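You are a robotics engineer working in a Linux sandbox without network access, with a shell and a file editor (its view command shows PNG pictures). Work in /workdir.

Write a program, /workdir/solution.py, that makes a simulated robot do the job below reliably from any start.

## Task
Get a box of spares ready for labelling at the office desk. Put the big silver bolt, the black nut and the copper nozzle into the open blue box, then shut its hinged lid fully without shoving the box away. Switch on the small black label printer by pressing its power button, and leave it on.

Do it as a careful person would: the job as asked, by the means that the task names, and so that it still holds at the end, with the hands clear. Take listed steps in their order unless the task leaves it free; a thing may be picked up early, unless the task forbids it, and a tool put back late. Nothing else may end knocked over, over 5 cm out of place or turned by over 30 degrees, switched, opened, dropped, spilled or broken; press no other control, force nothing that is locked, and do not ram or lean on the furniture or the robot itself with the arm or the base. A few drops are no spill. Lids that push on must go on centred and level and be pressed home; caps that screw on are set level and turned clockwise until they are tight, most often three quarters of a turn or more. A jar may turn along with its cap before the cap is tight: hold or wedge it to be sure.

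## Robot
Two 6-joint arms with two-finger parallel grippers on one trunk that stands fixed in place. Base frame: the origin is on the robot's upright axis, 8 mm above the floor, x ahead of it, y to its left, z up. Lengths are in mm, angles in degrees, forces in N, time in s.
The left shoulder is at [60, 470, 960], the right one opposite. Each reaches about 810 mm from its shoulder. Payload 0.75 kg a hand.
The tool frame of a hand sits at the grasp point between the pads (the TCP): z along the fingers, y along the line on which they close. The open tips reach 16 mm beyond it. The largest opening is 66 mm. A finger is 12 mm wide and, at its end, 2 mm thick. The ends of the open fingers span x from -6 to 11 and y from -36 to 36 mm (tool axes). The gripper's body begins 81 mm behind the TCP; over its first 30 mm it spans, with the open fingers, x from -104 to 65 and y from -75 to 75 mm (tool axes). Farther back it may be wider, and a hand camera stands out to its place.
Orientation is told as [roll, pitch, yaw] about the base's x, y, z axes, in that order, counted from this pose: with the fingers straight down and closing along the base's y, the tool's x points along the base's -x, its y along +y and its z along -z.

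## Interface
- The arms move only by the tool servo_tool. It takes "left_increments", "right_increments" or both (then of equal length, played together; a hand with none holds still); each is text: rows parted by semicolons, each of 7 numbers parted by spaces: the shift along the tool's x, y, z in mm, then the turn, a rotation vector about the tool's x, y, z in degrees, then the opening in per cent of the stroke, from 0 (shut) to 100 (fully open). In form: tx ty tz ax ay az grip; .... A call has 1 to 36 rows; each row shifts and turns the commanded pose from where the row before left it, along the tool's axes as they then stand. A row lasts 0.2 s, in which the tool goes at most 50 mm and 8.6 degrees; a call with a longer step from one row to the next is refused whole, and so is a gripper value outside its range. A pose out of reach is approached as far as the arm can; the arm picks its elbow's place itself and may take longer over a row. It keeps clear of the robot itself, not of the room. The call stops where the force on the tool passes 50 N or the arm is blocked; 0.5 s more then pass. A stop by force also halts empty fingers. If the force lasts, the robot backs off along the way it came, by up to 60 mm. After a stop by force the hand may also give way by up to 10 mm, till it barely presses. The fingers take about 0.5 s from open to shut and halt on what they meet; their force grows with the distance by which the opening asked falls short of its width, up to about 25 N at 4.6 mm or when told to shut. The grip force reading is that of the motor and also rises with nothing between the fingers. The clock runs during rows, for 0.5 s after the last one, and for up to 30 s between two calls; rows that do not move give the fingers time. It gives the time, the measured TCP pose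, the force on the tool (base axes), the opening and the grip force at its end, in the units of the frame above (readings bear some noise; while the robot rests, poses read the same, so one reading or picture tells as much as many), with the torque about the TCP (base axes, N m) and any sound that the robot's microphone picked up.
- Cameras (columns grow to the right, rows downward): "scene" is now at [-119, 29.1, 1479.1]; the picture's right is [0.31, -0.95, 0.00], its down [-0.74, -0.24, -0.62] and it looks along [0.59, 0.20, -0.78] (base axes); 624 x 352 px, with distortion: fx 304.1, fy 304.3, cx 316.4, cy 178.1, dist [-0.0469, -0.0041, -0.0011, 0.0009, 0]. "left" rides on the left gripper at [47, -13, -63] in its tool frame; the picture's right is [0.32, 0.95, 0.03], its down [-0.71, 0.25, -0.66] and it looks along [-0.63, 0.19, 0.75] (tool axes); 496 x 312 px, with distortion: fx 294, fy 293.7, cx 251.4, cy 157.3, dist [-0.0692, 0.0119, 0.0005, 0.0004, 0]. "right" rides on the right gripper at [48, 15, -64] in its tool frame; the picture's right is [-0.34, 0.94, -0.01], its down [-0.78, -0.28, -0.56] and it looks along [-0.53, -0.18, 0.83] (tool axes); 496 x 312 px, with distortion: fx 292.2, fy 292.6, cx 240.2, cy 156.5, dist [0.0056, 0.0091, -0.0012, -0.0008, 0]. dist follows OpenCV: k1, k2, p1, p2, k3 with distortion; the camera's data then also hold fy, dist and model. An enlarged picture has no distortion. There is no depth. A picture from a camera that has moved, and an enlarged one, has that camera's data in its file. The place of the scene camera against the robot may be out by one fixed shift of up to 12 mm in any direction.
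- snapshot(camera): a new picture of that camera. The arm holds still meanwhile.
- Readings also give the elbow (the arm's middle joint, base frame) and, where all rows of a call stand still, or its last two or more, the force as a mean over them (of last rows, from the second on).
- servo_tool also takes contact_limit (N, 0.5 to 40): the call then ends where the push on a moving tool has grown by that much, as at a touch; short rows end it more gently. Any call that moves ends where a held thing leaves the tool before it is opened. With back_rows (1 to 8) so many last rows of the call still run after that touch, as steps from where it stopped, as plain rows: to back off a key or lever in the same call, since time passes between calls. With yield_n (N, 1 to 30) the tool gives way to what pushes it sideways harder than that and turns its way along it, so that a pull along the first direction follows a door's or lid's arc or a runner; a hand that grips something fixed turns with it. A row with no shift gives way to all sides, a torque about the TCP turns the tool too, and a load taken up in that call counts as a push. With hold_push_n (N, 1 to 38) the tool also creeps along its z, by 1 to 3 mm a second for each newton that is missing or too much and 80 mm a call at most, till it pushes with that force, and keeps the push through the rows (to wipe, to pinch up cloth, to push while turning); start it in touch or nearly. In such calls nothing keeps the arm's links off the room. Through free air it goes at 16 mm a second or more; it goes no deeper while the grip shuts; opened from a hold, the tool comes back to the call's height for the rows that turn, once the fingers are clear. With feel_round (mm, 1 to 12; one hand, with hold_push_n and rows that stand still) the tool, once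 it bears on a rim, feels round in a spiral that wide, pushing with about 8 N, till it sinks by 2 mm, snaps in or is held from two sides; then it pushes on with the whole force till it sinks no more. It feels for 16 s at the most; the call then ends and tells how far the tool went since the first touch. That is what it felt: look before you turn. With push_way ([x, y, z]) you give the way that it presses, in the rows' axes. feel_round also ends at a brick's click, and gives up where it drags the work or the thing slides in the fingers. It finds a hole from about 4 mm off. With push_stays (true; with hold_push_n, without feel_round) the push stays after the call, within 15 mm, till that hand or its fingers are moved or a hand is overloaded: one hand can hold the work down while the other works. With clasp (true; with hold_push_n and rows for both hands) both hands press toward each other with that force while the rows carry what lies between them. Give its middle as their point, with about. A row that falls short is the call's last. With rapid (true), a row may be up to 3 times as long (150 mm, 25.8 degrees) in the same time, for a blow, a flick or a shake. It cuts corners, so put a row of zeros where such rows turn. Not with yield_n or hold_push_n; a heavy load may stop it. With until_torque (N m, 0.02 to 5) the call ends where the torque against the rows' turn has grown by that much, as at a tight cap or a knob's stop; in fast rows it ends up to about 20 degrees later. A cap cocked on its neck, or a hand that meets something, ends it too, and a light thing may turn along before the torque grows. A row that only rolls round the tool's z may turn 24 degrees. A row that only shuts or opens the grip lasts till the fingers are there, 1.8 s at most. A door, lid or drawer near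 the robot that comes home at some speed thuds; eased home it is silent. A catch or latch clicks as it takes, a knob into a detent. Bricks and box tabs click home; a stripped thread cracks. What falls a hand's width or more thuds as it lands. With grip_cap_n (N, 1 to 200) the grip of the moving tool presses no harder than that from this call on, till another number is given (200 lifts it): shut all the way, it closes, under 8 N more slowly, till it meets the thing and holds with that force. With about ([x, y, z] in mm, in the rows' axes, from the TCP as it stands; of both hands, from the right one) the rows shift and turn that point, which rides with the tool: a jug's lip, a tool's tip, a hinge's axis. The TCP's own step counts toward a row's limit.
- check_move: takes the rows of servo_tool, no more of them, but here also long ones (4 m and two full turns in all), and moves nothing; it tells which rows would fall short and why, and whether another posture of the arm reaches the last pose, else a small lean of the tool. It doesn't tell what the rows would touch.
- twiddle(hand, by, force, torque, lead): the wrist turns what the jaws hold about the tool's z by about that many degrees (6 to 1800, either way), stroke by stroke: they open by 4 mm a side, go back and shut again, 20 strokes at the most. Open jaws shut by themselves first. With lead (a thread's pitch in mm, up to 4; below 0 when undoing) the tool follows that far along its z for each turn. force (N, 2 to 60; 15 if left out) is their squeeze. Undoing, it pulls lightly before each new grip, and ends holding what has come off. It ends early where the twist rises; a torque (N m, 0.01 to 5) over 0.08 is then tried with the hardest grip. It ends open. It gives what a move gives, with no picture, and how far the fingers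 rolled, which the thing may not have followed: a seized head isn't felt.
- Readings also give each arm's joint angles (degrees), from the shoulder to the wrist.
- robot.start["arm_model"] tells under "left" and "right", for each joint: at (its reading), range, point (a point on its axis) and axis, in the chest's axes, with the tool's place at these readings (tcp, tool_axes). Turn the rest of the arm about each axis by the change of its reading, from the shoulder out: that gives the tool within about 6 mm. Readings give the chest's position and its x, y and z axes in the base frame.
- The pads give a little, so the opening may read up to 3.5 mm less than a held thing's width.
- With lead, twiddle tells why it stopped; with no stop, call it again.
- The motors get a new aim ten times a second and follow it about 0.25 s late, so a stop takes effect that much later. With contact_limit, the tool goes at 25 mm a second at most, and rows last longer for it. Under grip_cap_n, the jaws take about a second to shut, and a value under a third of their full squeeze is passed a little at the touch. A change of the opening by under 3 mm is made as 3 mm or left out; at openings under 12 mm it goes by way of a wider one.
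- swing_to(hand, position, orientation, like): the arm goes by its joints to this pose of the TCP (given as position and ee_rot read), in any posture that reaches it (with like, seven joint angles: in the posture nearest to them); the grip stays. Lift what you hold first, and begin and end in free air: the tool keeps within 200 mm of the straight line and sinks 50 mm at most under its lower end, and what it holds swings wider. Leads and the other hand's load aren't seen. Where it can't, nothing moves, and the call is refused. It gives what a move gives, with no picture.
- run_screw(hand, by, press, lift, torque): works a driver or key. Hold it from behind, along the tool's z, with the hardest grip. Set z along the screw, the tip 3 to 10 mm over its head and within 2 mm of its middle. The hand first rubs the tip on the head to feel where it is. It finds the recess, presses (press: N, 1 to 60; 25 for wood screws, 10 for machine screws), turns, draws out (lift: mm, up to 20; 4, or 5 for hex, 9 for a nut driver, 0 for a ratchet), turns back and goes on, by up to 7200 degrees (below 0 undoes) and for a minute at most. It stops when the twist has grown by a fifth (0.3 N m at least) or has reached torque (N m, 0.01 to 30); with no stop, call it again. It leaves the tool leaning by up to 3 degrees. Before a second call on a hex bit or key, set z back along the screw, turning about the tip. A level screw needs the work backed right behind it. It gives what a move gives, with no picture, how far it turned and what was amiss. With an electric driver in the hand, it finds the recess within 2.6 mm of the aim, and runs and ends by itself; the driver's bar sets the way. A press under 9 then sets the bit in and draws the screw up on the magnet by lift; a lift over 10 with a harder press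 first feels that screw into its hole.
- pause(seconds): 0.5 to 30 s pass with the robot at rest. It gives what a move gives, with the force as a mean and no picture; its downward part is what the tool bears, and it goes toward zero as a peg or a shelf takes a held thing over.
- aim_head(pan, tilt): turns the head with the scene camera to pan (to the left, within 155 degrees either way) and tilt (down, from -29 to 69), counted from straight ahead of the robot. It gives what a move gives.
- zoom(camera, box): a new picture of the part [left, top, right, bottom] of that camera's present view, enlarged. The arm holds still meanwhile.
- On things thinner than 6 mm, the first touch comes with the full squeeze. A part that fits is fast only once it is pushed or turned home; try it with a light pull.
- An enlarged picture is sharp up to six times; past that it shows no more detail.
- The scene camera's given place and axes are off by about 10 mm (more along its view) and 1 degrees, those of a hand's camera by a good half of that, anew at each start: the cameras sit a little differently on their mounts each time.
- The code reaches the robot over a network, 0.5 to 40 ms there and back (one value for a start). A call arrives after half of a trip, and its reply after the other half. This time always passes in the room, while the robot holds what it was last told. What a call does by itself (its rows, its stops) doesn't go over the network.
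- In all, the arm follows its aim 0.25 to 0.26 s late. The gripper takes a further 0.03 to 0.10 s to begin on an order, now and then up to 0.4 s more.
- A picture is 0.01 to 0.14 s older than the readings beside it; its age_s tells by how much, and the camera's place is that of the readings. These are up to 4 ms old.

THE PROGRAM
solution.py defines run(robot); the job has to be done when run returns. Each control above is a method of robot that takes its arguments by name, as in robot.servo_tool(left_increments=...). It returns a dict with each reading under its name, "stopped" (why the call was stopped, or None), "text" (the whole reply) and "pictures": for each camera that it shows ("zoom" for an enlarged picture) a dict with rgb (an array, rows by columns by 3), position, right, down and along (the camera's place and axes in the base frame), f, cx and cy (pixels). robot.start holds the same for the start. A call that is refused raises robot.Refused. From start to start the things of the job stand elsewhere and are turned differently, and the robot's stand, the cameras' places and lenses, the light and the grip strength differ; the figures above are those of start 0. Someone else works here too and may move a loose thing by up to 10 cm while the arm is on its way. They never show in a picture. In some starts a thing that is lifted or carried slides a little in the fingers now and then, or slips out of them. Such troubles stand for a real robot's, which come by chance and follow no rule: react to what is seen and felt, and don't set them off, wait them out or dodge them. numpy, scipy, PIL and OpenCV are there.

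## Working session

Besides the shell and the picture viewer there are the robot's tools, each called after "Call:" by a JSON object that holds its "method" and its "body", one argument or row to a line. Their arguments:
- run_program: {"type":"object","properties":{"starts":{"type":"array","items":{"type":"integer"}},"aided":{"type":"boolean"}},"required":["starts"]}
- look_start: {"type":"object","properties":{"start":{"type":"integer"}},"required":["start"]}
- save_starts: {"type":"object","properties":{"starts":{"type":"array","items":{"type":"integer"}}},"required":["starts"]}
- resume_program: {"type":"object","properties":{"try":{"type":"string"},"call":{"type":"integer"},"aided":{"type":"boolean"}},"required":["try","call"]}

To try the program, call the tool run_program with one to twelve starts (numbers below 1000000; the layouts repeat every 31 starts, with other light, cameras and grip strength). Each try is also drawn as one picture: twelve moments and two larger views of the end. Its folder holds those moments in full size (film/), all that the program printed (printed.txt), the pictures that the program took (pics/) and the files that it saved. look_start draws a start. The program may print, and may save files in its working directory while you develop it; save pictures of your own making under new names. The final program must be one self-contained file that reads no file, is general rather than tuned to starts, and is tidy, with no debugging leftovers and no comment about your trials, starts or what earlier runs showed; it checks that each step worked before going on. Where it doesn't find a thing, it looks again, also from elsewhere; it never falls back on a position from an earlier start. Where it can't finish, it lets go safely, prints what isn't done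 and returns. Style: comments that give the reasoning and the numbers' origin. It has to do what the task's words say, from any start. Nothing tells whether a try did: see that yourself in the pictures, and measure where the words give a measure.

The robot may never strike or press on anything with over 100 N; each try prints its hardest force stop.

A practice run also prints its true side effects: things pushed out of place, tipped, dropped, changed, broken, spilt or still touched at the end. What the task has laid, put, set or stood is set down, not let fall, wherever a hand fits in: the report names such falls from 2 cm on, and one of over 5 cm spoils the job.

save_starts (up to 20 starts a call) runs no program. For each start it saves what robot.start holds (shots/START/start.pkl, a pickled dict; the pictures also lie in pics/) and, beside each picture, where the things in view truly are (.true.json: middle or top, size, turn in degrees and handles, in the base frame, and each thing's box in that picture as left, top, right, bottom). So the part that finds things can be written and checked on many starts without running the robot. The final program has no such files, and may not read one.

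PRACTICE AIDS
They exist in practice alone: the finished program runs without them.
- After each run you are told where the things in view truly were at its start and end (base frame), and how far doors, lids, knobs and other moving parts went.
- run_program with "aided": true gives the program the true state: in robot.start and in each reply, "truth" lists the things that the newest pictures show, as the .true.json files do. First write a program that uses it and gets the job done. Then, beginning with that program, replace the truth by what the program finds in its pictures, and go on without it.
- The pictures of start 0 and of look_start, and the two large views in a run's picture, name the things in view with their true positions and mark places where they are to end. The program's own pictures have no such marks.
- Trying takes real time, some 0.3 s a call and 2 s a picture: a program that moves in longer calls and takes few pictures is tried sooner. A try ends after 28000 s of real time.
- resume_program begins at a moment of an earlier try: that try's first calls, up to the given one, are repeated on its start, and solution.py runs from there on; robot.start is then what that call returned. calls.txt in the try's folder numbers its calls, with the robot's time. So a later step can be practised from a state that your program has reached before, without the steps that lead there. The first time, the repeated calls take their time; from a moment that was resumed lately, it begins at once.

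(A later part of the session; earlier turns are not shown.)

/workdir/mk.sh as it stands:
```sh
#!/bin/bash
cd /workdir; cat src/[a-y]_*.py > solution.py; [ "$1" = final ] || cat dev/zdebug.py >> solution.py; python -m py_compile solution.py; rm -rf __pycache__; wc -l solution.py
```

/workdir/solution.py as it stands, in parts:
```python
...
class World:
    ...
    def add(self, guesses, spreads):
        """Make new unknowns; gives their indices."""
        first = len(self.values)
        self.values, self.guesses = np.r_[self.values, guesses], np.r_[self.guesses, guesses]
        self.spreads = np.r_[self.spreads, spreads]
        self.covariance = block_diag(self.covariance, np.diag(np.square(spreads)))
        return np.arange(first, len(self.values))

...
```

```bash
cd /workdir && cat src/f_arm.py src/g_room.py
```

```text
# ---------------------------------------------------------------------------- moving an arm

class Arm:
    """Drives one arm along paths of true joint angles, allowing for its errors and its lag."""

    LEVERAGE = 16  # degrees of pivoting that swing a fingertip by 12 mm, some 5 more than needed

    def __init__(self, robot, world, hand):
        self.robot, self.world, self.hand = robot, world, hand
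        self.reply = robot.start
        self.heading = np.zeros(6, int)  # the sense in which each joint was last driven
        self.trim = np.zeros((3, 6))  # lag beyond the model for each heading, learnt on the way
        self.opening = FULL_OPENING
        self.command = forward(hand, self.readings)[:2]
        self.sounds = []
        self.held = None  # the grip in which it holds a part

    @property
    def readings(self):
        return np.delete(np.array(self.reply[self.hand + "_joint angles"], float), 2)

    @property
    def joints(self):
        return self.readings + self.world.joint_errors(self.hand, self.readings)

    @property
    def pose(self):
        return forward(self.hand, self.joints)[:2]

    @property
    def width(self):
        return self.reply[self.hand + "_grip_width"]

    @property
    def force(self):
        return np.array(self.reply[self.hand + "_contact_force"], float)

    @property
    def rests(self):
        """Whether the hand bears on something: in free air, friction reads as 15 N up at most."""
        return self.force[2] > 16

    def spans(self, part):
        """Whether the fingers have halted at a part's width; the pads give by up to 3.5 mm."""
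        return -8 < self.width - part.shape.width * part.size[0] < 6

    def heard(self, word):
        return any(word in sound for sound in self.sounds)

    def _play(self, rows):
        """Send rows of six numbers, 36 to a call. Tells whether all of them ran."""
        grip = 100 * min(self.opening / FULL_OPENING, 1)
        for first in range(0, len(rows), 36):
            text = ";".join(" ".join(f"{value:.3f}" for value in (*row, grip))
                            for row in rows[first:first + 36])
            self.reply = self.robot.servo_tool(**{self.hand + "_increments": text})
            if self.reply.get("heard"):
                self.sounds.append(str(self.reply["heard"]))
            if self.reply["stopped"]:
                # A stop puts the command back to about where the tool is.
                self.command = forward(self.hand, self.readings)[:2]
                return False
        return True

    def _lead(self, readings):
        """The command that brings the motors to these readings, with the present heading."""
        trim = self.trim[self.heading, range(6)]
        return forward(self.hand, readings + motor_lag(readings, self.heading) + trim)[:2]

    def _rows_to(self, tcp, axes):
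        """Rows that take the command to a pose: at most 50 mm and 8.6 degrees each."""
        from_tcp, from_axes = self.command
        swing = Rotation.from_matrix(from_axes.T @ axes).as_rotvec(degrees=True)
        count = int(max(length(tcp - from_tcp) / 45, length(swing) / 8.3)) + 1
        self.command = tcp, axes
        return [np.r_[(tcp - from_tcp) @ from_axes @ rotation(swing * k / count), swing] / count
                for k in range(count)]

    def relax(self):
        """Command the joints to where they are, so that they press on nothing and yet stay put."""
        self.heading[:], self.trim[0] = 0, 0.0
        return self._play(self._rows_to(*self._lead(self.readings)))

    def anchor(self):
        """The same in free air by swing_to, which sets the command outright.

        Rows only add to the command, and the robot shifts it at stops and now and then besides.
        """
        self.heading[:], self.trim[:] = 0, 0.0
        tcp, axes = self._lead(self.readings)
        angles = Rotation.from_matrix(axes @ tool_axes(0.0)).as_euler("xyz", degrees=True)
        try:
            self.reply = self.robot.swing_to(hand=self.hand, position=tcp.tolist(),
                                             orientation=angles.tolist(),
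                                             like=np.insert(self.readings, 2, 0).tolist())
        except self.robot.Refused:
            return
        if not self.reply["stopped"]:
            self.command = tcp, axes

    def follow(self, path):
        """Pass through postures, one a row. Tells whether the arm got through unstopped."""
        rows, last = [], self.readings
        for joints in path:
            readings = joints - self.world.joint_errors(self.hand, joints)
            moved = np.abs(readings - last) > 0.1  # the readings' own step
            self.heading[moved] = np.sign(readings - last)[moved]
            last = np.where(moved, readings, last)
            rows += self._rows_to(*self._lead(readings))
        through = self._play(rows)
        if self.held and self.width < 5:
            part, self.held = self.held.part, None
            part.last_seen = np.r_[self.pose[0][:2], self.world.desk]
            raise Setback(f"the {part.name} has slipped out")
        return through

    def _learn(self, joints):
        """Put what is missing of a posture down to lag, up to the most that friction varies."""
        trim = self.trim[self.heading, range(6)] + 0.8 * (joints - self.joints)
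        self.trim[self.heading, range(6)] = np.clip(trim, -1.2, 1.2)

    def settle(self, joints, within=1.5):
        """After a move, take out what lag is left."""
        for _ in range(3):
            if self.rests or length(forward(self.hand, joints)[0] - self.pose[0]) < within:
                break
            self._learn(joints)
            if not self.follow([joints]):
                return False
        return not self.rests or self.relax()

    def line(self, tcp, axes=None, step=8.0):
        """Move the TCP straight to a place, by `step` a row, turning evenly to the axes."""
        from_tcp, from_axes = self.pose
        swing = np.zeros(3) if axes is None else Rotation.from_matrix(
            from_axes.T @ axes).as_rotvec(degrees=True)
        count = int(max(length(tcp - from_tcp) / step, length(swing) / 4)) + 1
        path = [self.joints]
        for share in np.arange(1, count + 1) / count:
            joints = inverse(self.hand, from_tcp + (tcp - from_tcp) * share,
                             from_axes @ rotation(swing * share), near=path[-1])
            if np.isnan(joints).any():
                break
            path.append(joints)
        return self.follow(path[1:]) and len(path) > count

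    def reach(self, tcp, axes):
        """Go straight to a pose and come to rest exactly there.

        A halt 12 mm before it tells the lag, so that the tool does not overshoot into the desk.
        """
        rest = self.pose[0] - tcp
        if length(rest) > 20:
            halt = tcp + 12 * unit(rest)
            if not self.line(halt, axes):
                return False
            if self.rests:
                return self.relax()
            self._learn(inverse(self.hand, halt, axes, near=self.joints))
        return (self.line(tcp, axes, step=4.0)
                and self.settle(inverse(self.hand, tcp, axes, near=self.joints), within=1.2))

    def press(self, tcp, axes, push, depths, most):
        """Aim ever deeper along `push` until something clicks or has given by `most`; back off.

        A soft arm that presses also veers aside and would drag the thing along, so each step
        takes that drift out.
        """
        start, aside = self.pose[0], np.zeros(3)
        self.reach(tcp + depths[0] * push, axes)
        self.sounds.clear()
        for depth in depths[1:]:
            joints = inverse(self.hand, tcp + depth * push + aside, axes, near=self.joints)
            if np.isnan(joints).any() or not self.follow([joints]) or self.heard("click"):
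                break
            way = self.pose[0] - tcp
            if way @ push > most or -self.force @ push > 42:
                break
            aside -= 0.6 * (way - (way @ push) * push)
        self.line(start, axes)
        return self.heard("click")

    def lever(self, tcp, axes, pivot, hinge):
        """Bear down with the fingertip at `pivot`, turn about it until it clicks, and back off.

        Even where the arm is softest, aiming 30 mm too low presses with some 12 N.
        """
        start, depth, angle = self.pose, 0, 0
        self.sounds.clear()
        going = self.line(tcp + 16 * UP, axes) and self.reach(tcp + 5 * UP, axes)
        while going and angle < self.LEVERAGE and not self.heard("click"):
            if angle or self.rests or depth >= 30:
                angle += 2
            else:
                depth += 5
            swing = rotation(angle * hinge)
            aim = pivot + swing @ (tcp - pivot) - depth * UP
            joints = inverse(self.hand, aim, swing @ axes, near=self.joints)
            going = not np.isnan(joints).any() and self.follow([joints])
        self.relax()
        self.grip(FULL_OPENING)  # or a corner wedged between the fingers would come along
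        self.line(*start)

    def grip(self, opening):
        if opening != self.opening:
            self.opening, self.held = opening, None
            self._play([np.zeros(6)] * 2)


# ---------------------------------------------------------------------------- keeping clear

# The plate that bears the arms and their feet on it, as the head camera shows them; its mast.
ROBOT_BLOCKS = [block((-255, -607, 775), (181, 607, 838)),
                block((-140, 370, 830), (162, 570, 860)), block((-140, -570, 830), (162, -370, 860)),
                block((-10, 400, 830), (130, 540, 985)), block((-10, -540, 830), (130, -400, 985))]
MAST = block((-260, -70, 830), (-80, 70, 1550))


def finger_balls(opening, side):
    """Balls (x, y, z, radius) that fill one finger, a wedge that widens by 1 in 3 from its end."""
    balls = []
    for back in (1, 6, 12, 19, 27, 37, 49, 63, 76):
        half_width = 5.5 + 0.33 * min(back, 63) - 0.5 * max(back - 63, 0)
        half_thick = 1.2 + 0.175 * min(back, 63)
        across = (-1, 0, 1) if back < 45 else (-1, 1)
        balls += [(TIP[0] + k * (half_width - half_thick), side * (opening / 2 + half_thick),
                   TIP[2] - back, 1.15 * half_thick) for k in across]
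    return np.array(balls)


def body_balls(hand):
    """Balls that fill the rail, hand camera, motor, the bracket on the far side, and the wrist."""
    aside = 15 * SENSE[hand]
    rail = [(x, y, -83, 20) for x in (-9, 9) for y in (-60, -30, 0, 30, 60)]
    return np.array(rail + [(56, aside, -72, 18), (35, aside, -82, 11), (-6, 0, -115, 33),
                            (-55, 0, -125, 18), (-84, -9, -114, 27), (-84, 9, -114, 27),
                            (0, 0, -160, 38), (0, 0, -200, 40)], float)


def arm_balls(hand, joints, in_tool):
    """Middles (..., n, 3) and radii of the balls `in_tool` and then of the arm's links."""
    tcp, axes, elbow = forward(hand, joints)
    wrist = tcp - axes[..., 2] * WRIST_TO_TCP
    links = [wrist + (elbow - wrist) * share for share in (0.16, 0.32, 0.5, 0.68, 0.84, 1)]
    middles = tcp[..., None, :] + in_tool[:, :3] @ np.swapaxes(axes, -1, -2)
    return (np.concatenate([middles, np.stack(links, axis=-2)], axis=-2),
            np.r_[in_tool[:, 3], np.full(len(links), 38.0)])


def arm_blocks(hand, joints):
    """Blocks round the upper arm, the forearm, the gripper's body and the fingers."""
    tcp, axes, elbow = forward(hand, joints)
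    wrist = tcp - axes[:, 2] * WRIST_TO_TCP
    upper = turn(2, SENSE[hand] * joints[0]) @ turn(1, joints[1])
    crank = SHOULDER[hand] + upper[:, 2] * ((elbow - SHOULDER[hand]) @ upper[:, 2])
    links = [((a + b) / 2, np.c_[unit(b - a), upper[:, 1], np.cross(unit(b - a), upper[:, 1])],
              np.array([length(b - a) / 2 + 32, half, half]))
             for a, b, half in ((SHOULDER[hand], crank, 24), (crank, elbow, 38), (elbow, wrist, 36))]
    gripper = [block((-35, -35, -235), (35, 35, -95)), block((-112, -38, -145), (0, 38, -87)),
               block((-30, -80, -103), (30, 80, -60)), block((0, -32, -92), (74, 32, -54)),
               block((-18, -52, -60), (18, 52, 16))]
    return links + moved_blocks(gripper, axes, tcp)


def distance_to(blocks, points):
    """Distance of each point to the nearest block; below zero inside one."""
    flat = points.reshape(-1, 3).astype(np.float32)
    nearest = np.full(len(flat), 1e4, np.float32)
    for middle, axes, half in blocks:
        x, y, z = np.abs(np.float32(axes.T) @ (flat - np.float32(middle)).T) - np.float32(half)[:, None]
        outside = np.sqrt(np.maximum(x, 0) ** 2 + np.maximum(y, 0) ** 2 + np.maximum(z, 0) ** 2)
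        nearest = np.minimum(nearest, outside + np.minimum(np.maximum(np.maximum(x, y), z), 0))
    return nearest.reshape(points.shape[:-1])


class Room:
    """The free space for one hand with a given opening and load.

    Walls are not looked for. Instead the hand keeps within FENCE of the lines from its shoulder
    to the things, which stand on the near half of a desk that is some 750 mm deep.
    """
    FENCE = 370.0

    def __init__(self, hand, blocks, desk, sites, opening, load=None, floor=-np.inf, fingers=(-1, 1)):
        self.hand, self.blocks = hand, blocks + ROBOT_BLOCKS + [MAST]
        self.spokes = (np.reshape(sites, (-1, 3)) - SHOULDER[hand])[:, :2]
        low = [finger_balls(opening, side) for side in fingers] + ([] if load is None else [load])
        self.in_tool = np.vstack(low + [body_balls(hand)])
        self.low_count = sum(map(len, low))
        # Fingers and load may go down to `floor`; all else stays over what lies flat on the desk.
        self.floors = floor, max(floor, desk + 8)

    def clearance(self, joints, more_blocks=()):
        middles, radii = arm_balls(self.hand, joints, self.in_tool)
        floors = np.where(np.arange(len(radii)) < self.low_count, *self.floors)
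        gaps = np.minimum(distance_to(self.blocks + list(more_blocks), middles), middles[..., 2] - floors) - radii
        if len(self.spokes):
            out = (middles[..., ::6, None, :] - SHOULDER[self.hand])[..., :2]
            along = np.clip((out * self.spokes).sum(-1) / length(self.spokes) ** 2, 0, 1)
            stray = length(out - along[..., None] * self.spokes).min(-1)
            gaps[..., ::6] = np.minimum(gaps[..., ::6], np.maximum(self.FENCE - stray, 480 - length(out[..., 0, :])) - 50)
        return gaps.min(-1)

    def marks(self, joints):
        """Three far-apart points of the hand, whose travel measures a move."""
        marks = np.array([(0, 0, 16, 0), (-90, 60, -100, 0), (-90, -60, -100, 0)], float)
        return arm_balls(self.hand, joints, marks)[0][..., :3, :]

    def stride(self, start, goal, step, max_turn=6.0):
        """Postures from start to goal, so close that no part of the hand goes over `step` each."""
        fine = np.linspace(start, goal, 9)
        way = length(np.diff(self.marks(fine), axis=0)).max(-1).sum()
        count = int(max(way / step, np.abs(goal - start).max() / max_turn)) + 1
        return np.linspace(start, goal, count + 1)

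    def paced(self, stations):
        """The way through the stations as one posture a row, slower where it passes near things.

        The joints trail unequally: at full pace the hand strays from its line by 10 mm and more.
        """
        path = []
        for start, goal in zip(stations, stations[1:]):
            way = self.stride(start, goal, 30)
            gaps = self.clearance(way)
            for k, gap in enumerate(np.minimum(gaps[:-1], gaps[1:])):
                rows = 1 + (gap < 35) + (gap < 20)
                path += list(np.linspace(way[k], way[k + 1], rows + 1)[1:])
            path.append(goal)  # once more, so that the trailing arm does not cut the corner
        return path


class Route:
    """Finds a way between two postures, by growing a tree of free moves from each till they meet."""

    def __init__(self, room, start, goal, rng):
        self.room, self.ends, self.rng = room, np.array([start, goal]), rng
        self.end_marks, self.end_gaps = room.marks(self.ends), room.clearance(self.ends)
        self.margin = None

    def _advance(self, start, aim):
        """How far the straight move toward `aim` gets, and whether that is all the way."""
        way = self.room.stride(start, aim, 10)
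        # The ends may be tighter than the margin; the need grows with the distance from them.
        away = length(self.room.marks(way)[:, None] - self.end_marks).max(-1)
        need = self.end_gaps - 2 + self.margin * np.maximum(away - 30, 0) / 160
        need = np.minimum(need.min(-1), self.margin)
        barred = np.flatnonzero(self.room.clearance(way[1:]) < need[1:])
        return (way[int(0.8 * barred[0])], False) if len(barred) else (aim, True)

    def _grow(self):
        trees = [[[end]] for end in self.ends]  # a branch is the chain of postures from its root
        for count in range(500):
            # The aims scatter round the postures between the ends, more of them above than below.
            scatter = self.rng.normal(size=6) * [12, 12, 16, 14, 18, 25] + [0, -8, 0, 0, 8, 0]
            shares = np.clip(self.rng.normal(self.rng.uniform(), 0.5, 6), 0, 1)
            aim = ([1 - shares, shares] * self.ends).sum(0) + scatter * self.rng.uniform(0.2, 2.2)
            aim, chains = np.clip(aim, JOINT_LOW, JOINT_HIGH), {}
            for side in (count % 2, 1 - count % 2):
                nearest = np.argmin(length(np.array([chain[-1] for chain in trees[side]]) - aim))
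                aim, met = self._advance(trees[side][nearest][-1], aim)
                chains[side] = trees[side][nearest] + [aim]
                trees[side].append(chains[side])
            if met:
                return chains[0] + chains[1][-2::-1]
        return None

    def _taut(self, stations):
        """The same way backward, with its corners cut as far as they are free."""
        path = [stations[0]] + [posture for a, b in zip(stations, stations[1:])
                                for posture in self.room.stride(a, b, 40)[1:]]
        kept = [len(path) - 1]
        while kept[-1]:
            kept.append(next((k for k in range(kept[-1] - 1)
                              if self._advance(path[kept[-1]], path[k])[1]), kept[-1] - 1))
        return np.array(path)[kept]

    def _cost(self, stations):
        """Short and easy ways are better, and low ones, in case a load slips."""
        marks = self.room.marks(np.vstack(np.linspace(stations[:-1], stations[1:], 5, axis=1)))
        return (length(np.diff(marks, axis=0)).mean(-1).sum() + 2 * marks[:, 0, 2].max()
                + 8 * np.minimum(strain(stations[1:-1]), 30).sum())

    def _eased(self, stations):
        """Nudge the inner stations at random, and keep what helps."""
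        cost = self._cost(stations)
        for _ in range(150 * (len(stations) - 2)):
            k, trial = self.rng.integers(1, len(stations) - 1), stations.copy()
            trial[k] = np.clip(self.rng.normal(trial[k], 4), JOINT_LOW, JOINT_HIGH)
            if self._cost(trial) < cost and all(self._advance(trial[near], trial[k])[1] for near in (k - 1, k + 1)):
                stations, cost = trial, self._cost(trial)
        return stations

    def stations(self):
        """Postures between which the joints can move straight, or None."""
        for self.margin in (30, 18, 10):
            if self._advance(*self.ends)[1]:
                return self.ends
            ways = [self._taut(self._taut(way)) for way in itertools.islice(iter(self._grow, None), 4)]
            if ways:
                return min(map(self._eased, ways), key=self._cost)
        return None


def tightness(clearance, least=3.0, ample=16.0):
    """Cost of a clearance: none when ample, rising as it shrinks, inf under the least."""
    return np.where(clearance >= least, 0.25 * np.maximum(ample - clearance, 0) ** 2, np.inf)


def cheapest(costs, further_costs, ceiling=np.inf):
    """Index and total of the best candidate. The dear further costs are reckoned only as needed."""
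    order = np.argsort(costs)
    order = order[np.isfinite(costs[order])]
    best = None
    for first in range(0, len(order), 200):
        batch = order[first:first + 200]
        if costs[batch[0]] >= ceiling:
            break
        totals = np.nan_to_num(costs[batch] + further_costs(batch), nan=np.inf, posinf=np.inf)
        if totals.min() < ceiling:
            best, ceiling = batch[totals.argmin()], totals.min()
    return best, ceiling
```

```bash
cd /workdir && cat src/h_plans.py
```

```text
# ---------------------------------------------------------------------------- choosing moves
#
# Each plan lays out a grid of tool poses and takes the cheapest. The costs are in rough points:
# ten stand for a marked drawback, such as an arm near full stretch or a gap under 10 mm.

Plan = types.SimpleNamespace
APPROACH = 55.0  # the straight last stretch to a grip or a release; it clears a 45 mm rim
LID_FALLS = 42.0  # let go above some 50 degrees, the lid swings open again; below, it falls shut


def best_of(plans):
    return min(filter(None, plans), key=lambda plan: plan.cost, default=None)


def leading_corner(tools, push):
    """From the TCP to the corner of the tips that touches first when they go aslant along `push`."""
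    corner = TIP + np.clip(4 * push @ tools, -1, 1) * [TIP_HALF_WIDTH - 1, 1, 0]
    return (tools @ corner[..., None])[..., 0]


class Planner:
    def __init__(self, world, arms):
        self.world, self.arms = world, arms

    def other_arms(self, hand):
        return [one for other, arm in self.arms.items() if other != hand for one in arm_blocks(other, arm.joints)]

    def room(self, hand, opening, but=(), more=(), **options):
        return Room(hand, self.world.blocks(but) + list(more), self.world.desk, self.world.sites, opening, **options)

    def effort(self, hand, joints):
        """Cost of getting to postures from the present one."""
        return 0.04 * length(joints - self.arms[hand].joints)

    def park(self, hand, eye, spots, weights):
        """A high, folded posture that hides least of the spots from the head's camera."""
        options = np.array([(waist, *fold) for waist in range(-165, 31, 15)
                            for fold in ((-35, 105, 0, 100, 0), (-12, 95, 0, 95, 0))], float)
        hidden = [weights @ blocked(arm_blocks(hand, joints), eye, spots) / weights.sum() for joints in options]
        # An arm that points ahead or inward would be in the other arm's way.
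        return options[np.argmin(100 * np.array(hidden) + 0.03 * np.abs(options[:, 0] + 90))]

    def view(self, hand, sample, points, distances, but=(), facing=UP, wish=None, floor=25.0):
        """A posture from which the hand's camera sees the points, best from the side `facing`."""
        mount, axes = sample.mounted(self.world.values[sample.unknowns])
        middle = (points.min(0) + points.max(0)) / 2
        yaw, pitch, lean, distance = grid(range(0, 360, 15), range(-75, 76, 15), range(-45, 46, 15), distances)
        tools = tool_axes(yaw, pitch, lean)
        sight = tools @ unit(axes[:, 2] - 0.12 * axes[:, 1])  # the fingers leave most room there
        eyes = middle - sight * distance[:, None]
        joints = inverse(hand, eyes - tools @ mount, tools)
        slant = np.degrees(np.arccos(np.clip(-sight @ facing, -1, 1)))
        grazing = np.maximum(sight[:, 2] + 0.35, 0)  # a level view hardly tells how far a thing is
        costs = (strain(joints) + 0.02 * np.maximum(slant - 30, 0) ** 2 + 50 * grazing
                 + 15 * np.log(distance / distances[0])
                 + (self.effort(hand, joints) if wish is None else wish(joints)))
        held = self.arms[hand].held
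        room = self.room(hand, FULL_OPENING, floor=self.world.desk + floor, load=held and held.load)
        screens = self.world.blocks(but) + ROBOT_BLOCKS
        points = points[np.linspace(0, len(points) - 1, min(len(points), 24)).astype(int)]

        def further_costs(batch):
            pixels = sample.project(points, eyes[batch], tools[batch] @ axes)[0]
            seen = (sample.in_sight(pixels, 12) & ~blocked(screens, eyes[batch, None], points)).mean(-1)
            return np.where(seen > 0.3, 70 * (1 - seen), np.inf) + tightness(room.clearance(joints[batch]), 14, 22)

        best, cost = cheapest(np.where(slant < 70, costs, np.inf), further_costs)
        return None if best is None else Plan(hand=hand, joints=joints[best], cost=cost)

    def _straight(self, hand, room, tcp, tools, way, least):
        """Postures at the far end of a straight approach, and the cost of the whole stretch."""
        end = inverse(hand, tcp, tools)
        stretch = inverse(hand, tcp + np.multiply.outer(np.linspace(0, APPROACH, 4), way), tools, near=end)
        costs = tightness(room.clearance(end), least)
        open_end = np.isfinite(costs)
        costs[open_end] = tightness(room.clearance(stretch[:, open_end]).min(0), least)
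        return stretch[-1], costs + 0.5 * strain(stretch).max(0)

    def grips(self, hand, part, makeshift):
        """The ways to close on a part, cheapest first; of those that hold it alike, only one.

        Makeshift grips have less play and lean further; they serve to get it out of a corner.
        """
        shape, size = part.shape, part.size
        opening = shape.width * size[0] + (11 if makeshift else 20)
        upright_tube = shape.period == 1
        leans = range(-48, 49, 12) if makeshift else (-10, 0, 10) if upright_tube else shape.leans
        # Fingers that close a little askew turn the part till it lies square between them.
        yaw, skew, pitch, lean, along, climb = grid(
            shape.closing_yaws(), [0] if upright_tube else [-16, 0, 16], range(-80, 81, 10),
            leans, shape.grip_places[:None if makeshift else 3], [0.5, 0])
        tools = tool_axes(part.place[YAW] + yaw + skew, pitch, lean)
        offsets = np.outer(along * size[0], shape.posture[:, 2])
        middles = part.origin + (shape.middle(size) + offsets) @ part.axes.T
        # The tips pass the part's middle by 8 mm, or as far as they can while 3 mm off the desk.
        tips = middles + 8 * tools[..., 2]
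        lowest = tips[:, 2] - np.abs(tools[:, 2, :2]) @ [TIP_HALF_WIDTH, opening / 2]
        short = np.maximum(part.origin[2] + 3 - lowest, 0)
        tcps = tips + short[:, None] * UP - tools @ TIP
        joints = inverse(hand, tcps, tools)
        costs = (0.003 * pitch ** 2 + np.abs(lean) * (1.2 if shape.standing else 0.3) + 0.6 * np.abs(skew) + short
                 + 0.03 * (along - shape.grip_places[0]) ** 2 - climb + strain(joints) + 0.5 * self.effort(hand, joints))
        keep = np.flatnonzero(np.isfinite(costs))
        ways = unit(climb[:, None] * UP - tools[..., 2])
        room = self.room(hand, opening, but=[part], floor=self.world.desk - 20)
        joints[keep], stretch_costs = self._straight(hand, room, tcps[keep], tools[keep], ways[keep], 0)
        costs[keep] += stretch_costs
        balls, given = shape.sized_balls(size), set()
        for k in keep[np.argsort(costs[keep])]:
            kind = yaw[k] * (not shape.standing), pitch[k], lean[k] * (not shape.standing), along[k]
            if np.isfinite(costs[k]) and kind not in given and len(given) < 30:
                given.add(kind)
                square = tool_axes(yaw[k], *kind[1:3])
                held_axes = square.T @ shape.posture
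                held_middle = (middles[k] - tcps[k]) @ tools[k] - offsets[k] @ square
                yield Plan(hand=hand, part=part, tcp=tcps[k], axes=tools[k], way=ways[k], hover=joints[k],
                           opening=opening, cost=costs[k], held_axes=held_axes, held_middle=held_middle,
                           load=np.c_[balls[:, :3] @ held_axes.T + held_middle, balls[:, 3]])

    def way_out(self, grip):
        """The shift over the desk after which a gripped part lifts clear, as from under the lid."""
        shifts = np.vstack([np.zeros(3), ring(18, 3), ring(36, 3)])
        rises = np.outer(np.linspace(0, APPROACH, 7), grip.way)
        tcps = grip.tcp + np.concatenate([shifts[:, None] / 2, shifts[:, None] + rises], axis=1)
        joints = inverse(grip.hand, tcps, grip.axes, near=grip.hover)
        room = self.room(grip.hand, grip.part.shape.width, but=[grip.part], load=grip.load)
        costs = ((np.maximum(8 - room.clearance(joints), 0) ** 2).sum(-1) + length(shifts)
                 + strain(joints).max(-1))
        return shifts[np.argmin(np.nan_to_num(costs, nan=np.inf))]

    def in_box(self, part):
        """Targets in the tray: one for each way up in which the part is steady and fits."""
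        box = self.world.box
        x, y = grid([-66, -40, 0, 40, 66], [-32, -16, 0, 16, 32])
        spots = np.c_[x, y, np.full(len(x), Box.FLOOR)] * box.size[0] @ box.axes.T + box.origin
        # The earlier parts keep to the tray's sides, to leave room for the last.
        costs = 0.2 * (32 - np.abs(y)) * (part is not self.world.parts[-1])
        shapes = part.shapes if isinstance(part.shape, Nozzle) else part.shapes[:1]
        return [Plan(spots=spots, costs=costs, shape=shape) for shape in shapes
                if 2 * shape.middle(part.size)[2] < Box.HEADROOM * box.size[0]]

    def on_desk(self, part, view):
        """Targets on bare desk, with room around, from which a part can be taken anew."""
        world = self.world
        x, y = grid(range(-400, 401, 40), range(-400, 401, 40))
        spots = world.box.origin + np.c_[x, y, 0 * x]
        known = np.vstack(world.sites + [world.box.corners()])
        hull = cv2.convexHull(np.float32(known[:, :2]))
        spots = spots[[cv2.pointPolygonTest(hull, tuple(spot[:2]), True) > 0 for spot in spots]]
        pixels = view.project(spots[:, None] + ring(35, 0, 8), *world.camera(view))[0]
        bare = cv2.remap(view.bareness, np.float32(pixels), None, cv2.INTER_NEAREST).mean(-1)
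        gap = distance_to(world.blocks(but=[part]) + ROBOT_BLOCKS, spots + 60 * UP)
        stretch = length((spots - SHOULDER[nearer_hands(world.box.origin)[0]])[:, :2])
        costs = (60 * (1 - bare) + 0.004 * np.maximum(170 - gap, 0) ** 2 + 0.2 * np.maximum(stretch - 480, 0)
                 + 100 * (length(spots - part.origin) < 50))
        best = np.argsort(costs)[:30]
        return [Plan(spots=spots[best], costs=costs[best] - costs.min(), shape=part.shape)]

    def transfer(self, hands, part, targets, ceiling=np.inf, makeshift=False):
        """The best way to grip a part so that it can be set down at one of the targets."""
        best = None
        for hand in hands:
            for grip in self.grips(hand, part, makeshift):
                if grip.cost >= ceiling:
                    break
                grip.release = self.best_release(grip, targets, ceiling - grip.cost)
                if grip.release:
                    best, ceiling = grip, grip.cost + grip.release.cost - 2  # less is not worth the search
        return best

    def best_release(self, grip, targets, ceiling=np.inf):
        best = None
        for target in targets:
            best = self.release(grip, target, best.cost if best else ceiling) or best
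        return best

    def release(self, grip, target, ceiling=np.inf):
        """The best pose at which the held part touches down, upright or all but lying flat."""
        hand, part, rest = grip.hand, grip.part, target.shape
        opening = part.shape.width * part.size[0] + 12
        tools = tool_axes(*grid(range(0, 360, 15), range(-70, 71, 10), range(-48, 49, 12)))
        held = np.vstack(rest.own_solids(part.size)) @ grip.held_axes.T + grip.held_middle
        tips = TIP + np.array([(x * TIP_HALF_WIDTH, y * opening / 2, 0) for x in (-1, 1) for y in (-1, 1)])
        height = np.maximum(-(tools[:, 2] @ held.T).min(-1), 1.5 - (tools[:, 2] @ tips.T).min(-1))
        drop = height + tools[:, 2] @ grip.held_middle - rest.middle(part.size)[2]
        # A nozzle stays upright only if it is set down so, and topples only if it leans far.
        uprightness = np.abs(tools[:, 2] @ grip.held_axes[:, 2])
        settles = uprightness > (0.995 if isinstance(rest, Nozzle) else 0.8) if rest.standing else uprightness < 0.65
        turns, places = np.int64(grid(np.flatnonzero(settles & (drop < 16.5)), range(len(target.spots))))
        tools, drop, spots = tools[turns], drop[turns], target.spots[places]
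        tcps = spots - tools @ grip.held_middle * [1, 1, 0] + height[turns, None] * UP
        joints = inverse(hand, tcps, tools)
        ways = unit(2 * UP - tools[..., 2])
        yaws = bearing(tools @ (grip.held_axes[:, 0] if rest.standing else -grip.held_axes[:, 2]))
        room = self.room(hand, opening, but=[part], load=grip.load)
        costs = ((0.05 if isinstance(rest, Nozzle) else 0.1) * drop ** 2 + target.costs[places] + strain(joints)
                 + 0.02 * length(joints - grip.hover))
        balls = rest.sized_balls(part.size)

        def further_costs(some):
            lying = spots[some, None] + (balls[:, :3] @ rest.posture.T + rest.middle(part.size)) @ turn(2, -yaws[some])
            return (tightness((distance_to(room.blocks, lying) - balls[:, 3]).min(-1), 2, 10)
                    + self._straight(hand, room, tcps[some], tools[some], ways[some], 2)[1])

        best, cost = cheapest(costs, further_costs, ceiling)
        if best is None:
            return None
        return Plan(tcp=tcps[best], axes=tools[best], way=ways[best], opening=opening, cost=cost,
                    hover=inverse(hand, tcps[best] + APPROACH * ways[best], tools[best], near=joints[best]),
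                    shape=rest, place=np.r_[spots[best] - self.world.desk * UP, yaws[best], 0])

    def lid_sweep(self, hand):
        """Postures in which the open hand straddles the lid's edge, and one pad draws it over.

        The pad follows the edge's arc, so it does not rub on it; rubbing would drag the box along.
        A lid that leans away at the end of the arm's reach can only be had by a rounded corner.
        """
        spots = [(aside, 0) for aside in range(-72, 73, 24)]
        spots += [(end * (Box.HALF_LENGTH - Box.CORNER), end * around)
                  for end in (-1, 1) for around in (25, 50, 75)]
        return best_of(self._sweep(hand, *spot, lag) for spot in spots for lag in (0.4, 0.7, 1))

    def _sweep(self, hand, aside, around, lag):
        """The same for one spot; the pad tilts over the edge by a share `lag` of the lid's turn."""
        box, rim = self.world.box, turn(2, around)
        spot = [aside, Box.CORNER - Box.LID_WIDTH, Box.LID_DEPTH] - (Box.CORNER - Box.BEVEL) * rim[:, 1]
        angles = np.linspace(box.place[LID] + 5, LID_FALLS, 12)  # the pad starts 12 mm behind it
        lids = box.axes @ turn(0, -angles)
        carry = lids @ rim @ turn(0, (angles - angles[0]) * lag)
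        tools = (carry @ carry[0].T @ box.axes)[:, None] @ tool_axes(
            *grid(range(0, 360, 15), range(-90, 91, 15), range(-60, 61, 6)))
        edges = box.origin + (box.axes @ Box.HINGE + lids @ spot) * box.size[0]
        forth, inward = lids @ unit(np.cross([1, 0, 0], spot)), lids @ rim[:, 1]
        facing = (tools[..., 1] * forth[:, None]).sum(-1)
        side = -np.sign(facing[0])  # of the finger behind the lid
        squareness = (-side * facing).min(0)
        overlap = (tools[..., 2] * inward[:, None]).sum(-1).min(0)  # per mm of finger past the spot
        keep = (squareness > 0.4) & (overlap > 0.25)
        tools, side = tools[:, keep], side[keep]
        pad = TIP + np.outer(side, [0, FULL_OPENING / 2, 0]) - 15 * UP
        tcps = edges[:, None] - (tools @ pad[..., None])[..., 0]
        # It comes in along the lid's plane, and leaves upward.
        tcps = np.concatenate([tcps[:1] - 40 * inward[0], tcps, tcps[-1:] + 40 * UP])
        tools = np.concatenate([tools[:1], tools, tools[-1:]])
        angles = np.r_[box.place[LID], box.place[LID], angles[1:], LID_FALLS]
        joints = inverse(hand, tcps, tools, near=inverse(hand, tcps[6], tools[6]))
        # A pull far off the middle may turn the box, and a pad askew to the edge pushes aside.
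        twisting = 20 * (aside / 100) ** 4 + 12 * (around != 0) + 50 * (tools[0, :, :, 1] @ carry[0, :, 0]) ** 2
        costs = (strain(joints).max(0) + 60 * (1 - squareness[keep]) + 30 * (1 - overlap[keep]) + twisting
                 + 0.5 * np.abs(np.diff(joints, axis=0)).max((0, 2))
                 + 0.5 * self.effort(hand, joints[0]))

        moments = [(k, angles[k]) for k in (1, 4, 8, 12)] + [(12, 30), (12, 15)]

        def further_costs(some):
            gaps = np.zeros(len(some))
            for sign in (-1, 1):
                room = self.room(hand, FULL_OPENING, but=[box], fingers=[-sign])
                these = side[some] == sign
                # The free finger also keeps out of the way of the falling lid, which would hook on it.
                gaps[these] = np.min([room.clearance(joints[k, some[these]], box.blocks(angle))
                                      for k, angle in moments], axis=0)
            room = self.room(hand, FULL_OPENING, but=[box])
            ends = [room.clearance(joints[k, some], box.blocks(angles[k])) for k in (0, -1)]
            return tightness(gaps, 4, 14) + tightness(np.min(ends, axis=0), 10, 16)

        best, cost = cheapest(costs, further_costs)
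        return None if best is None else Plan(hand=hand, path=joints[:, best], cost=cost, spot=(aside, around, lag, round(float(squareness[keep][best]), 2), int(100*overlap[keep][best])))

    def poke(self, hand, spots, push, steepest, back):
        """A pose in which the shut fingertips touch one of the spots, to press along `push`.

        `back` leads from there to where the hand waits beforehand.
        """
        yaw, pitch, lean, spot = grid(range(0, 360, 15), range(-90, 91, 10), range(-60, 61, 15), range(len(spots)))
        tools = tool_axes(yaw, pitch, lean)
        slant = np.degrees(np.arccos(np.clip(tools[..., 2] @ push, -1, 1)))
        tcps = spots[spot.astype(int)] - leading_corner(tools, push)
        joints = inverse(hand, tcps, tools)
        hovers = inverse(hand, tcps + back, tools, near=joints)
        costs = (np.where(slant < steepest, 0.006 * slant ** 2, np.inf) + strain(joints) + 0.5 * strain(hovers)
                 + 1.5 * spot + 0.5 * self.effort(hand, joints))
        whole, body = self.room(hand, 0.0), self.room(hand, 0.0, fingers=())
        best, cost = cheapest(costs, lambda batch: tightness(whole.clearance(hovers[batch]), 8, 16)
                              + tightness(body.clearance(joints[batch]), 12, 24))
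        if best is None:
            return None
        return Plan(hand=hand, tcp=tcps[best], axes=tools[best], hover=hovers[best], back=back, cost=cost)

    def lid_press(self, hand):
        """Over the latch, as near to the front as the lid's top is flat. The lid may stand ajar."""
        box = self.world.box
        on_lid = np.array([(x, 19 - Box.LID_WIDTH, Box.LID_DEPTH) for x in (0, -30, 30, -60, 60)])
        shut, ajar = (box.origin + (on_lid @ turn(0, angle) + Box.HINGE) * box.size[0] @ box.axes.T
                      for angle in (0.0, box.place[LID]))
        return self.poke(hand, shut, -UP, 62, ajar[0] - shut[0] + 22 * box.axes @ (UP @ turn(0, box.place[LID])))

    def button_press(self, hand):
        """A pose with one fingertip on the printer's top and the other 5 mm before its button.

        The button may take more force than slides the printer. So the upper finger holds the
        printer down, and the hand pivots on it; that swings the lower one in, and 4 mm down.
        """
        printer = self.world.printer
        hinge, push, _ = printer.axes.T
        aside, deep, spin, side = grid([-16, -8, 0], [24, 30, 36], range(-60, 61, 10), [-1, 1])
        lower = printer.origin + printer.axes @ (Printer.BUTTON + [0, -5, 4])
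        uppers = printer.origin + np.c_[Printer.BUTTON[0] + aside, Printer.FRONT + deep,
                                        np.full(len(deep), Printer.TOP)] @ printer.axes.T
        openings, across = length(uppers - lower), unit(uppers - lower)
        ahead = unit(np.cross(across, hinge))
        along = unit(ahead + np.tan(np.radians(spin))[:, None] * np.cross(ahead, across))
        across *= side[:, None]
        tools = np.stack([np.cross(across, along), across, along], axis=-1)
        tcps = (uppers + lower) / 2 - leading_corner(tools, push)
        back, swing = 25 * UP - 20 * push, rotation(Arm.LEVERAGE * hinge)
        joints = inverse(hand, tcps, tools)
        hovers = inverse(hand, tcps + back, tools, near=joints)
        pressed = inverse(hand, uppers + (tcps - uppers) @ swing.T, swing @ tools, near=joints)
        costs = (strain(np.array([joints, hovers, pressed])).max(0) + 0.006 * spin ** 2
                 + 0.3 * (deep - aside) + 0.5 * self.effort(hand, joints))
        whole, body = self.room(hand, 56.0), self.room(hand, 56.0, fingers=())
        best, cost = cheapest(costs, lambda some: tightness(whole.clearance(hovers[some]), 8, 16)
                              + tightness(body.clearance(pressed[some]), 8, 20))
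        if best is None:
            return None
        return Plan(hand=hand, tcp=tcps[best], axes=tools[best], hover=hovers[best], cost=cost,
                    opening=openings[best], pivot=uppers[best], hinge=hinge, spin=spin[best])
```

```bash
cd /workdir && cat src/i_scout.py
```

```text
# ---------------------------------------------------------------------------- getting about and looking

class Scout:
    """Takes the arms from place to place, and finds things with the three cameras."""

    def __init__(self, robot):
        self.robot, self.world = robot, World()
        self.arms = {hand: Arm(robot, self.world, hand) for hand in HANDS}
        self.planner = Planner(self.world, self.arms)
        self.rng = np.random.default_rng(0)
        self.parked, self.calibrated = set(), set()
        self.whole = {}  # each camera's latest whole picture
        self.first = {camera: self.picture(camera) for camera in ("scene",) + HANDS}

    def picture(self, camera, middle=None, radius=None):
        """A whole picture, or the part of it within `radius` of a point, enlarged up to six times."""
        size = np.array(self.robot.start["pictures"][camera]["rgb"].shape[1::-1])
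        centre = half = size / 2
        if middle is not None:
            whole = self.whole[camera]
            (pixel,), (depth,) = whole.project(middle[None], *self.world.camera(whole))
            half = half * np.clip(radius * whole.focal / max(depth, 1) / half[1], 1 / 6, 1)
            centre = np.clip(pixel, half, size - half)
        box = np.round(np.r_[centre - half, centre + half]).astype(int).tolist()
        arm = self.arms.get(camera)
        view = View(camera, self.robot.zoom(camera=camera, box=box)["pictures"]["zoom"], arm and arm.readings)
        self.world.admit(view)
        view.screens = ROBOT_BLOCKS + self.planner.other_arms(camera)
        if middle is None:
            self.whole[camera] = view
            if arm:
                self.world.fit_fingers(view, arm.width)
        if arm:
            self.world.mask_fingers(view, arm.width)
            if arm.held:
                tcp, axes = arm.pose
                view.screens += [(tcp + axes @ ball[:3], axes, np.full(3, ball[3] + 3)) for ball in arm.held.load]
        return view

    def head_picture(self, middle, radius):
        whole = self.whole["scene"]
        if not whole.in_sight(whole.project(middle[None], *self.world.camera(whole))[0], 25)[0]:
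            way = middle - whole.eye
            self.robot.aim_head(pan=float(np.clip(bearing(way), -150, 150)),
                                tilt=float(min(np.degrees(np.arctan2(-way[2], length(way[:2]))), 68)))
            self.world.turn_head()
            self.picture("scene")
        return self.picture("scene", middle, radius)

    def travel(self, hand, joints):
        """Go round all that is known to a posture."""
        arm, world = self.arms[hand], self.world
        # Until box and printer are found, keep higher than they stand.
        over = 60 if world.box.found and world.printer.found else 150 if world.box.found else 210
        lowest = min(arm.pose[0][2], forward(hand, joints)[0][2])
        room = self.planner.room(hand, arm.width, more=self.planner.other_arms(hand),
                                 load=arm.held and arm.held.load, floor=np.clip(lowest - 55, world.desk, world.desk + over))
        arm.anchor()
        stations = Route(room, arm.joints, joints, self.rng).stations()
        if stations is None:
            raise Setback(f"no free way for the {hand} hand")
        self.parked.discard(hand)
        if not (arm.follow(room.paced(stations)) and arm.settle(joints)):
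            raise Setback(f"the {hand} arm was stopped: {arm.reply['stopped']}")

    def park(self, hand, spots, weights):
        self.travel(hand, self.planner.park(hand, self.whole["scene"].eye, spots, weights))
        self.parked.add(hand)

    def withdraw(self, hands):
        """Fold arms away from the things."""
        for hand in hands:
            if hand not in self.parked and self.world.sites:
                spots = np.vstack([site + ring(60, 30) for site in self.world.sites])
                self.park(hand, spots, np.ones(len(spots)))

    def hand_picture(self, hand, points, distances, **options):
        """Bring a hand's camera to where it sees the points, and take a picture."""
        self.withdraw(set(HANDS) - {hand})
        arm = self.arms[hand]
        plan = self.planner.view(hand, self.whole[hand] if arm.held else self.first[hand], points, distances, **options)
        if plan is None:
            raise Setback(f"the {hand} hand finds no place to look from")
        self.travel(hand, plan.joints)
        if not arm.held:
            arm.grip(FULL_OPENING)
        return self.picture(hand)

    def recognise(self, view, thing, about, within):
        """Look for a thing near a spot; the likely candidates get an enlarged picture each.

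        Gives the spots of those that are too much hidden to tell.
        """
        likely = [one for one in candidates(self.world, view, thing, about, within) if one.promises]
        hunches = []
        for sighting in likely[:2]:
            spot, span = np.r_[sighting.values[:2], self.world.desk], thing.shape.span
            closer = self.picture(view.camera, spot + thing.shape.height * UP, 35 + 0.65 * span)
            if discover(self.world, closer, thing, spot, span):
                break
            if sighting.seen < 0.9 and sighting.ground > 0.7:
                hunches.append(spot)
        return hunches

    def resight(self, view, thing):
        """Whether a picture shows a thing where it was, or else shifted by a hand's breadth."""
        return (confirm(self.world, view, thing) is thing.sighting
                or discover(self.world, view, thing, thing.origin, SHIFTED))

    def calibrate(self, hand, mark):
        """Three pictures of a big thing, with the wrist turned differently, tell the arm's errors."""
        if hand in self.calibrated:
            return
        world, sighted = self.world, 0
        self.find(mark)
        for roll, twist in ((-25, -70), (25, 0), (25, 70), (-15, 0), (0, -35), (0, 35)):
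            view = self.hand_picture(
                hand, mark.corners(), (340, 420, 520), but=[mark], floor=150,
                facing=unit(UP - 0.3 * mark.axes[:, 1]),
                wish=lambda joints: 0.25 * np.abs(joints[:, [3, 5]] - (roll, twist)).sum(-1))
            if discover(world, view, mark, mark.origin, SHIFTED, unmoved=True):
                sighted += 1
                for thing in world.things:
                    if thing.found and thing is not mark:
                        confirm(world, view, thing)
            if sighted == 3:
                break
        if sighted < 2:
            mark.forget()
            raise Setback(f"the {hand} hand does not see the {mark.name}")
        self.calibrated.add(hand)

    def search_picture(self, thing, spots, by_hand):
        """A picture of some spots on the desk, or None if no hand gets there."""
        world, middle = self.world, spots.mean(0)
        if not by_hand:
            return self.head_picture(middle, 100 + thing.shape.span)
        hand = nearer_hands(middle)[0]
        marks = [mark for mark in (world.box, world.printer) if mark.found]
        self.calibrate(hand, min(marks, key=lambda mark: length(mark.origin - SHOULDER[hand])))
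        try:
            return self.hand_picture(hand, spots, (330, 420, 500), floor=150)
        except Setback:
            return None

    def search(self, thing, about, spread):
        """Comb the desk round a spot, always where the thing is likeliest to lie unseen.

        The head looks first, twice over with the arms folded another way; then the hands do.
        """
        world = self.world
        x, y = grid(range(-520, 521, 40), range(-520, 521, 40))
        spots = np.c_[about[0] + x, about[1] + y, np.full(len(x), world.desk + 20)]
        chances = np.exp(-(x * x + y * y) / spread ** 2) + 0.02 * (np.hypot(x, y) < 520)
        chances *= np.min([length(spots - SHOULDER[hand]) for hand in HANDS], axis=0) < 950
        chances *= distance_to(ROBOT_BLOCKS, spots + 40 * UP) > 0
        bonus = 3.0 * (chances > 0)  # each spot gets it once, for a hunch
        neighbours = length(spots[:, None] - spots) < 150
        fringes = spots + ring(0.6 * min(thing.shape.span, 80), 0, 6)[:, None]
        for by_hand in (False, False, True)[:2 + world.box.found]:
            shown = np.full(len(spots), True)
            if not by_hand:
                eye = self.whole["scene"].eye
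                shown &= ~blocked(ROBOT_BLOCKS + world.blocks(), eye, spots)
                for hand in HANDS:
                    self.park(hand, spots, chances * shown)
                shown &= ~blocked(self.planner.other_arms("scene"), eye, spots)
            for _ in range(10 if by_hand else 6):
                patch = shown & neighbours[np.argmax(neighbours @ (chances * shown))]
                if chances @ patch < 0.04 * chances.sum():
                    break
                patch &= chances > 0.2 * chances[patch].max()
                view = self.search_picture(thing, spots[patch], by_hand)
                chances[patch] *= 0.6 if view else 0.05
                if view is None:
                    continue
                hunches = self.recognise(view, thing, spots[patch].mean(0) - 20 * UP, 400)
                if thing.found:
                    return
                eye, axes = world.camera(view)
                seen = view.in_sight(view.project(fringes, eye, axes)[0])
                chances[(seen & ~blocked(view.screens + world.blocks(), eye, fringes)).all(0)] *= 0.05
                for near in (length(spots - hunch) < 70 for hunch in hunches):
                    chances[near] += bonus[near]
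                    bonus[near] = 0.0
        raise Setback(f"the {thing.name} is not to be seen")

    def find(self, thing):
        """Make sure that a thing's place is known."""
        world, whole = self.world, self.whole["scene"]
        if thing.found:
            return
        if thing.last_seen is not None:
            about, spread = thing.last_seen, SHIFTED
        elif world.box.found:
            about, spread = world.box.origin, 350.0
        else:
            about, spread = whole.cast(whole.size / 2, *world.camera(whole), world.desk), 450.0
        self.recognise(self.head_picture(about, spread), thing, about, 1.3 * spread)
        if not thing.found:
            self.search(thing, about, spread)

    def clear_the_view(self):
        """Fold the arms out of the head camera's picture."""
        world, whole = self.world, self.whole["scene"]
        spots = whole.cast(np.transpose(grid(*np.linspace(0.2, 0.8, 14) * whole.size[:, None])), *world.camera(whole), world.desk)
        for hand in HANDS:
            self.park(hand, spots, 1.0 - blocked(ROBOT_BLOCKS, whole.eye, spots))
```

```bash
cd /workdir && for n in 100 105 110 115 120; do echo $n $(awk -v n=$n 'length>n' src/*.py | wc -l); done; cat > dev/lint.py <<'E'
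import ast, re, collections, sys
src = open('/workdir/solution.py').read(); tree = ast.parse(src)
words = collections.Counter(re.findall(r'[A-Za-z_]\w*', src))
loads = collections.Counter(); stores = set()
for n in ast.walk(tree):
    if isinstance(n, ast.Attribute): (loads.update([n.attr]) if isinstance(n.ctx, ast.Load) else stores.add(n.attr))
    if isinstance(n, ast.Name): (loads.update([n.id]) if isinstance(n.ctx, ast.Load) else stores.add(n.id))
    if isinstance(n, (ast.FunctionDef, ast.ClassDef)): stores.add(n.name)
    if isinstance(n, ast.Call) and getattr(n.func, 'id', '') == 'Plan': stores.update(k.arg for k in n.keywords)
    if isinstance(n, ast.alias): stores.add(n.asname or n.name)
print('never read:', sorted(s for s in stores if not loads[s]))
for f in ast.walk(tree):
    if isinstance(f, ast.FunctionDef):
        L = {n.id for n in ast.walk(f) if isinstance(n, ast.Name) and isinstance(n.ctx, ast.Load)}
        S = {n.id for n in ast.walk(f) if isinstance(n, ast.Name) and isinstance(n.ctx, ast.Store)} | {a.arg for a in f.args.args}
        u = S - L - {'_', 'self'}
        if u: print(f.name, f.lineno, u)
        if f.end_lineno - f.lineno > 40: print('long', f.name, f.end_lineno - f.lineno)
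print('no doc:', [f.name for f in ast.walk(tree) if isinstance(f, (ast.FunctionDef, ast.ClassDef)) and not ast.get_docstring(f) and f.end_lineno - f.lineno > 6 and f.name != '__init__'])
E
bash mk.sh final; python dev/lint.py; awk 'length>110 {print FILENAME":"FNR": "length}' src/*.py | tr '\n' ' '
```

```text
100 116
105 64
110 39
115 16
120 6
2280 solution.py
never read: ['_', 'dijkstra', 'run']
shows 215 {'eye', 'index'}
shows 238 {'eye', 'index'}
solids 261 {'lid'}
solids 305 {'lid'}
solids 368 {'size'}
shows 371 {'eye', 'index'}
long _sweep 45
no doc: ['Planner', '_tie', 'solve', 'fitted', 'candidates', 'clearance', '_grow', 'head_picture', 'attempt', 'pick', 'put', 'pack', 'swing_lid', 'shut_lid', 'switch_on', 'further_costs']
src/d_vision.py:68: 119 src/d_vision.py:139: 111 src/d_vision.py:192: 115 src/d_vision.py:232: 114 src/d_vision.py:236: 120 src/d_vision.py:239: 118 src/d_vision.py:243: 113 src/d_vision.py:303: 113 src/d_vision.py:351: 113 src/e_world.py:142: 119 src/e_world.py:150: 112 src/e_world.py:270: 111 src/e_world.py:293: 112 src/g_room.py:87: 114 src/g_room.py:92: 122 src/g_room.py:180: 116 src/h_plans.py:26: 114 src/h_plans.py:29: 117 src/h_plans.py:39: 112 src/h_plans.py:47: 111 src/h_plans.py:65: 115 src/h_plans.py:101: 114 src/h_plans.py:102: 121 src/h_plans.py:188: 117 src/h_plans.py:196: 112 src/h_plans.py:201: 119 src/h_plans.py:248: 112 src/h_plans.py:268: 187 src/h_plans.py:275: 115 src/h_plans.py:281: 111 src/h_plans.py:296: 113 src/i_scout.py:37: 114 src/i_scout.py:57: 124 src/i_scout.py:81: 120 src/i_scout.py:206: 130 src/j_job.py:65: 119 src/j_job.py:104: 112 src/j_job.py:134: 124 src/j_job.py:177: 111 
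```

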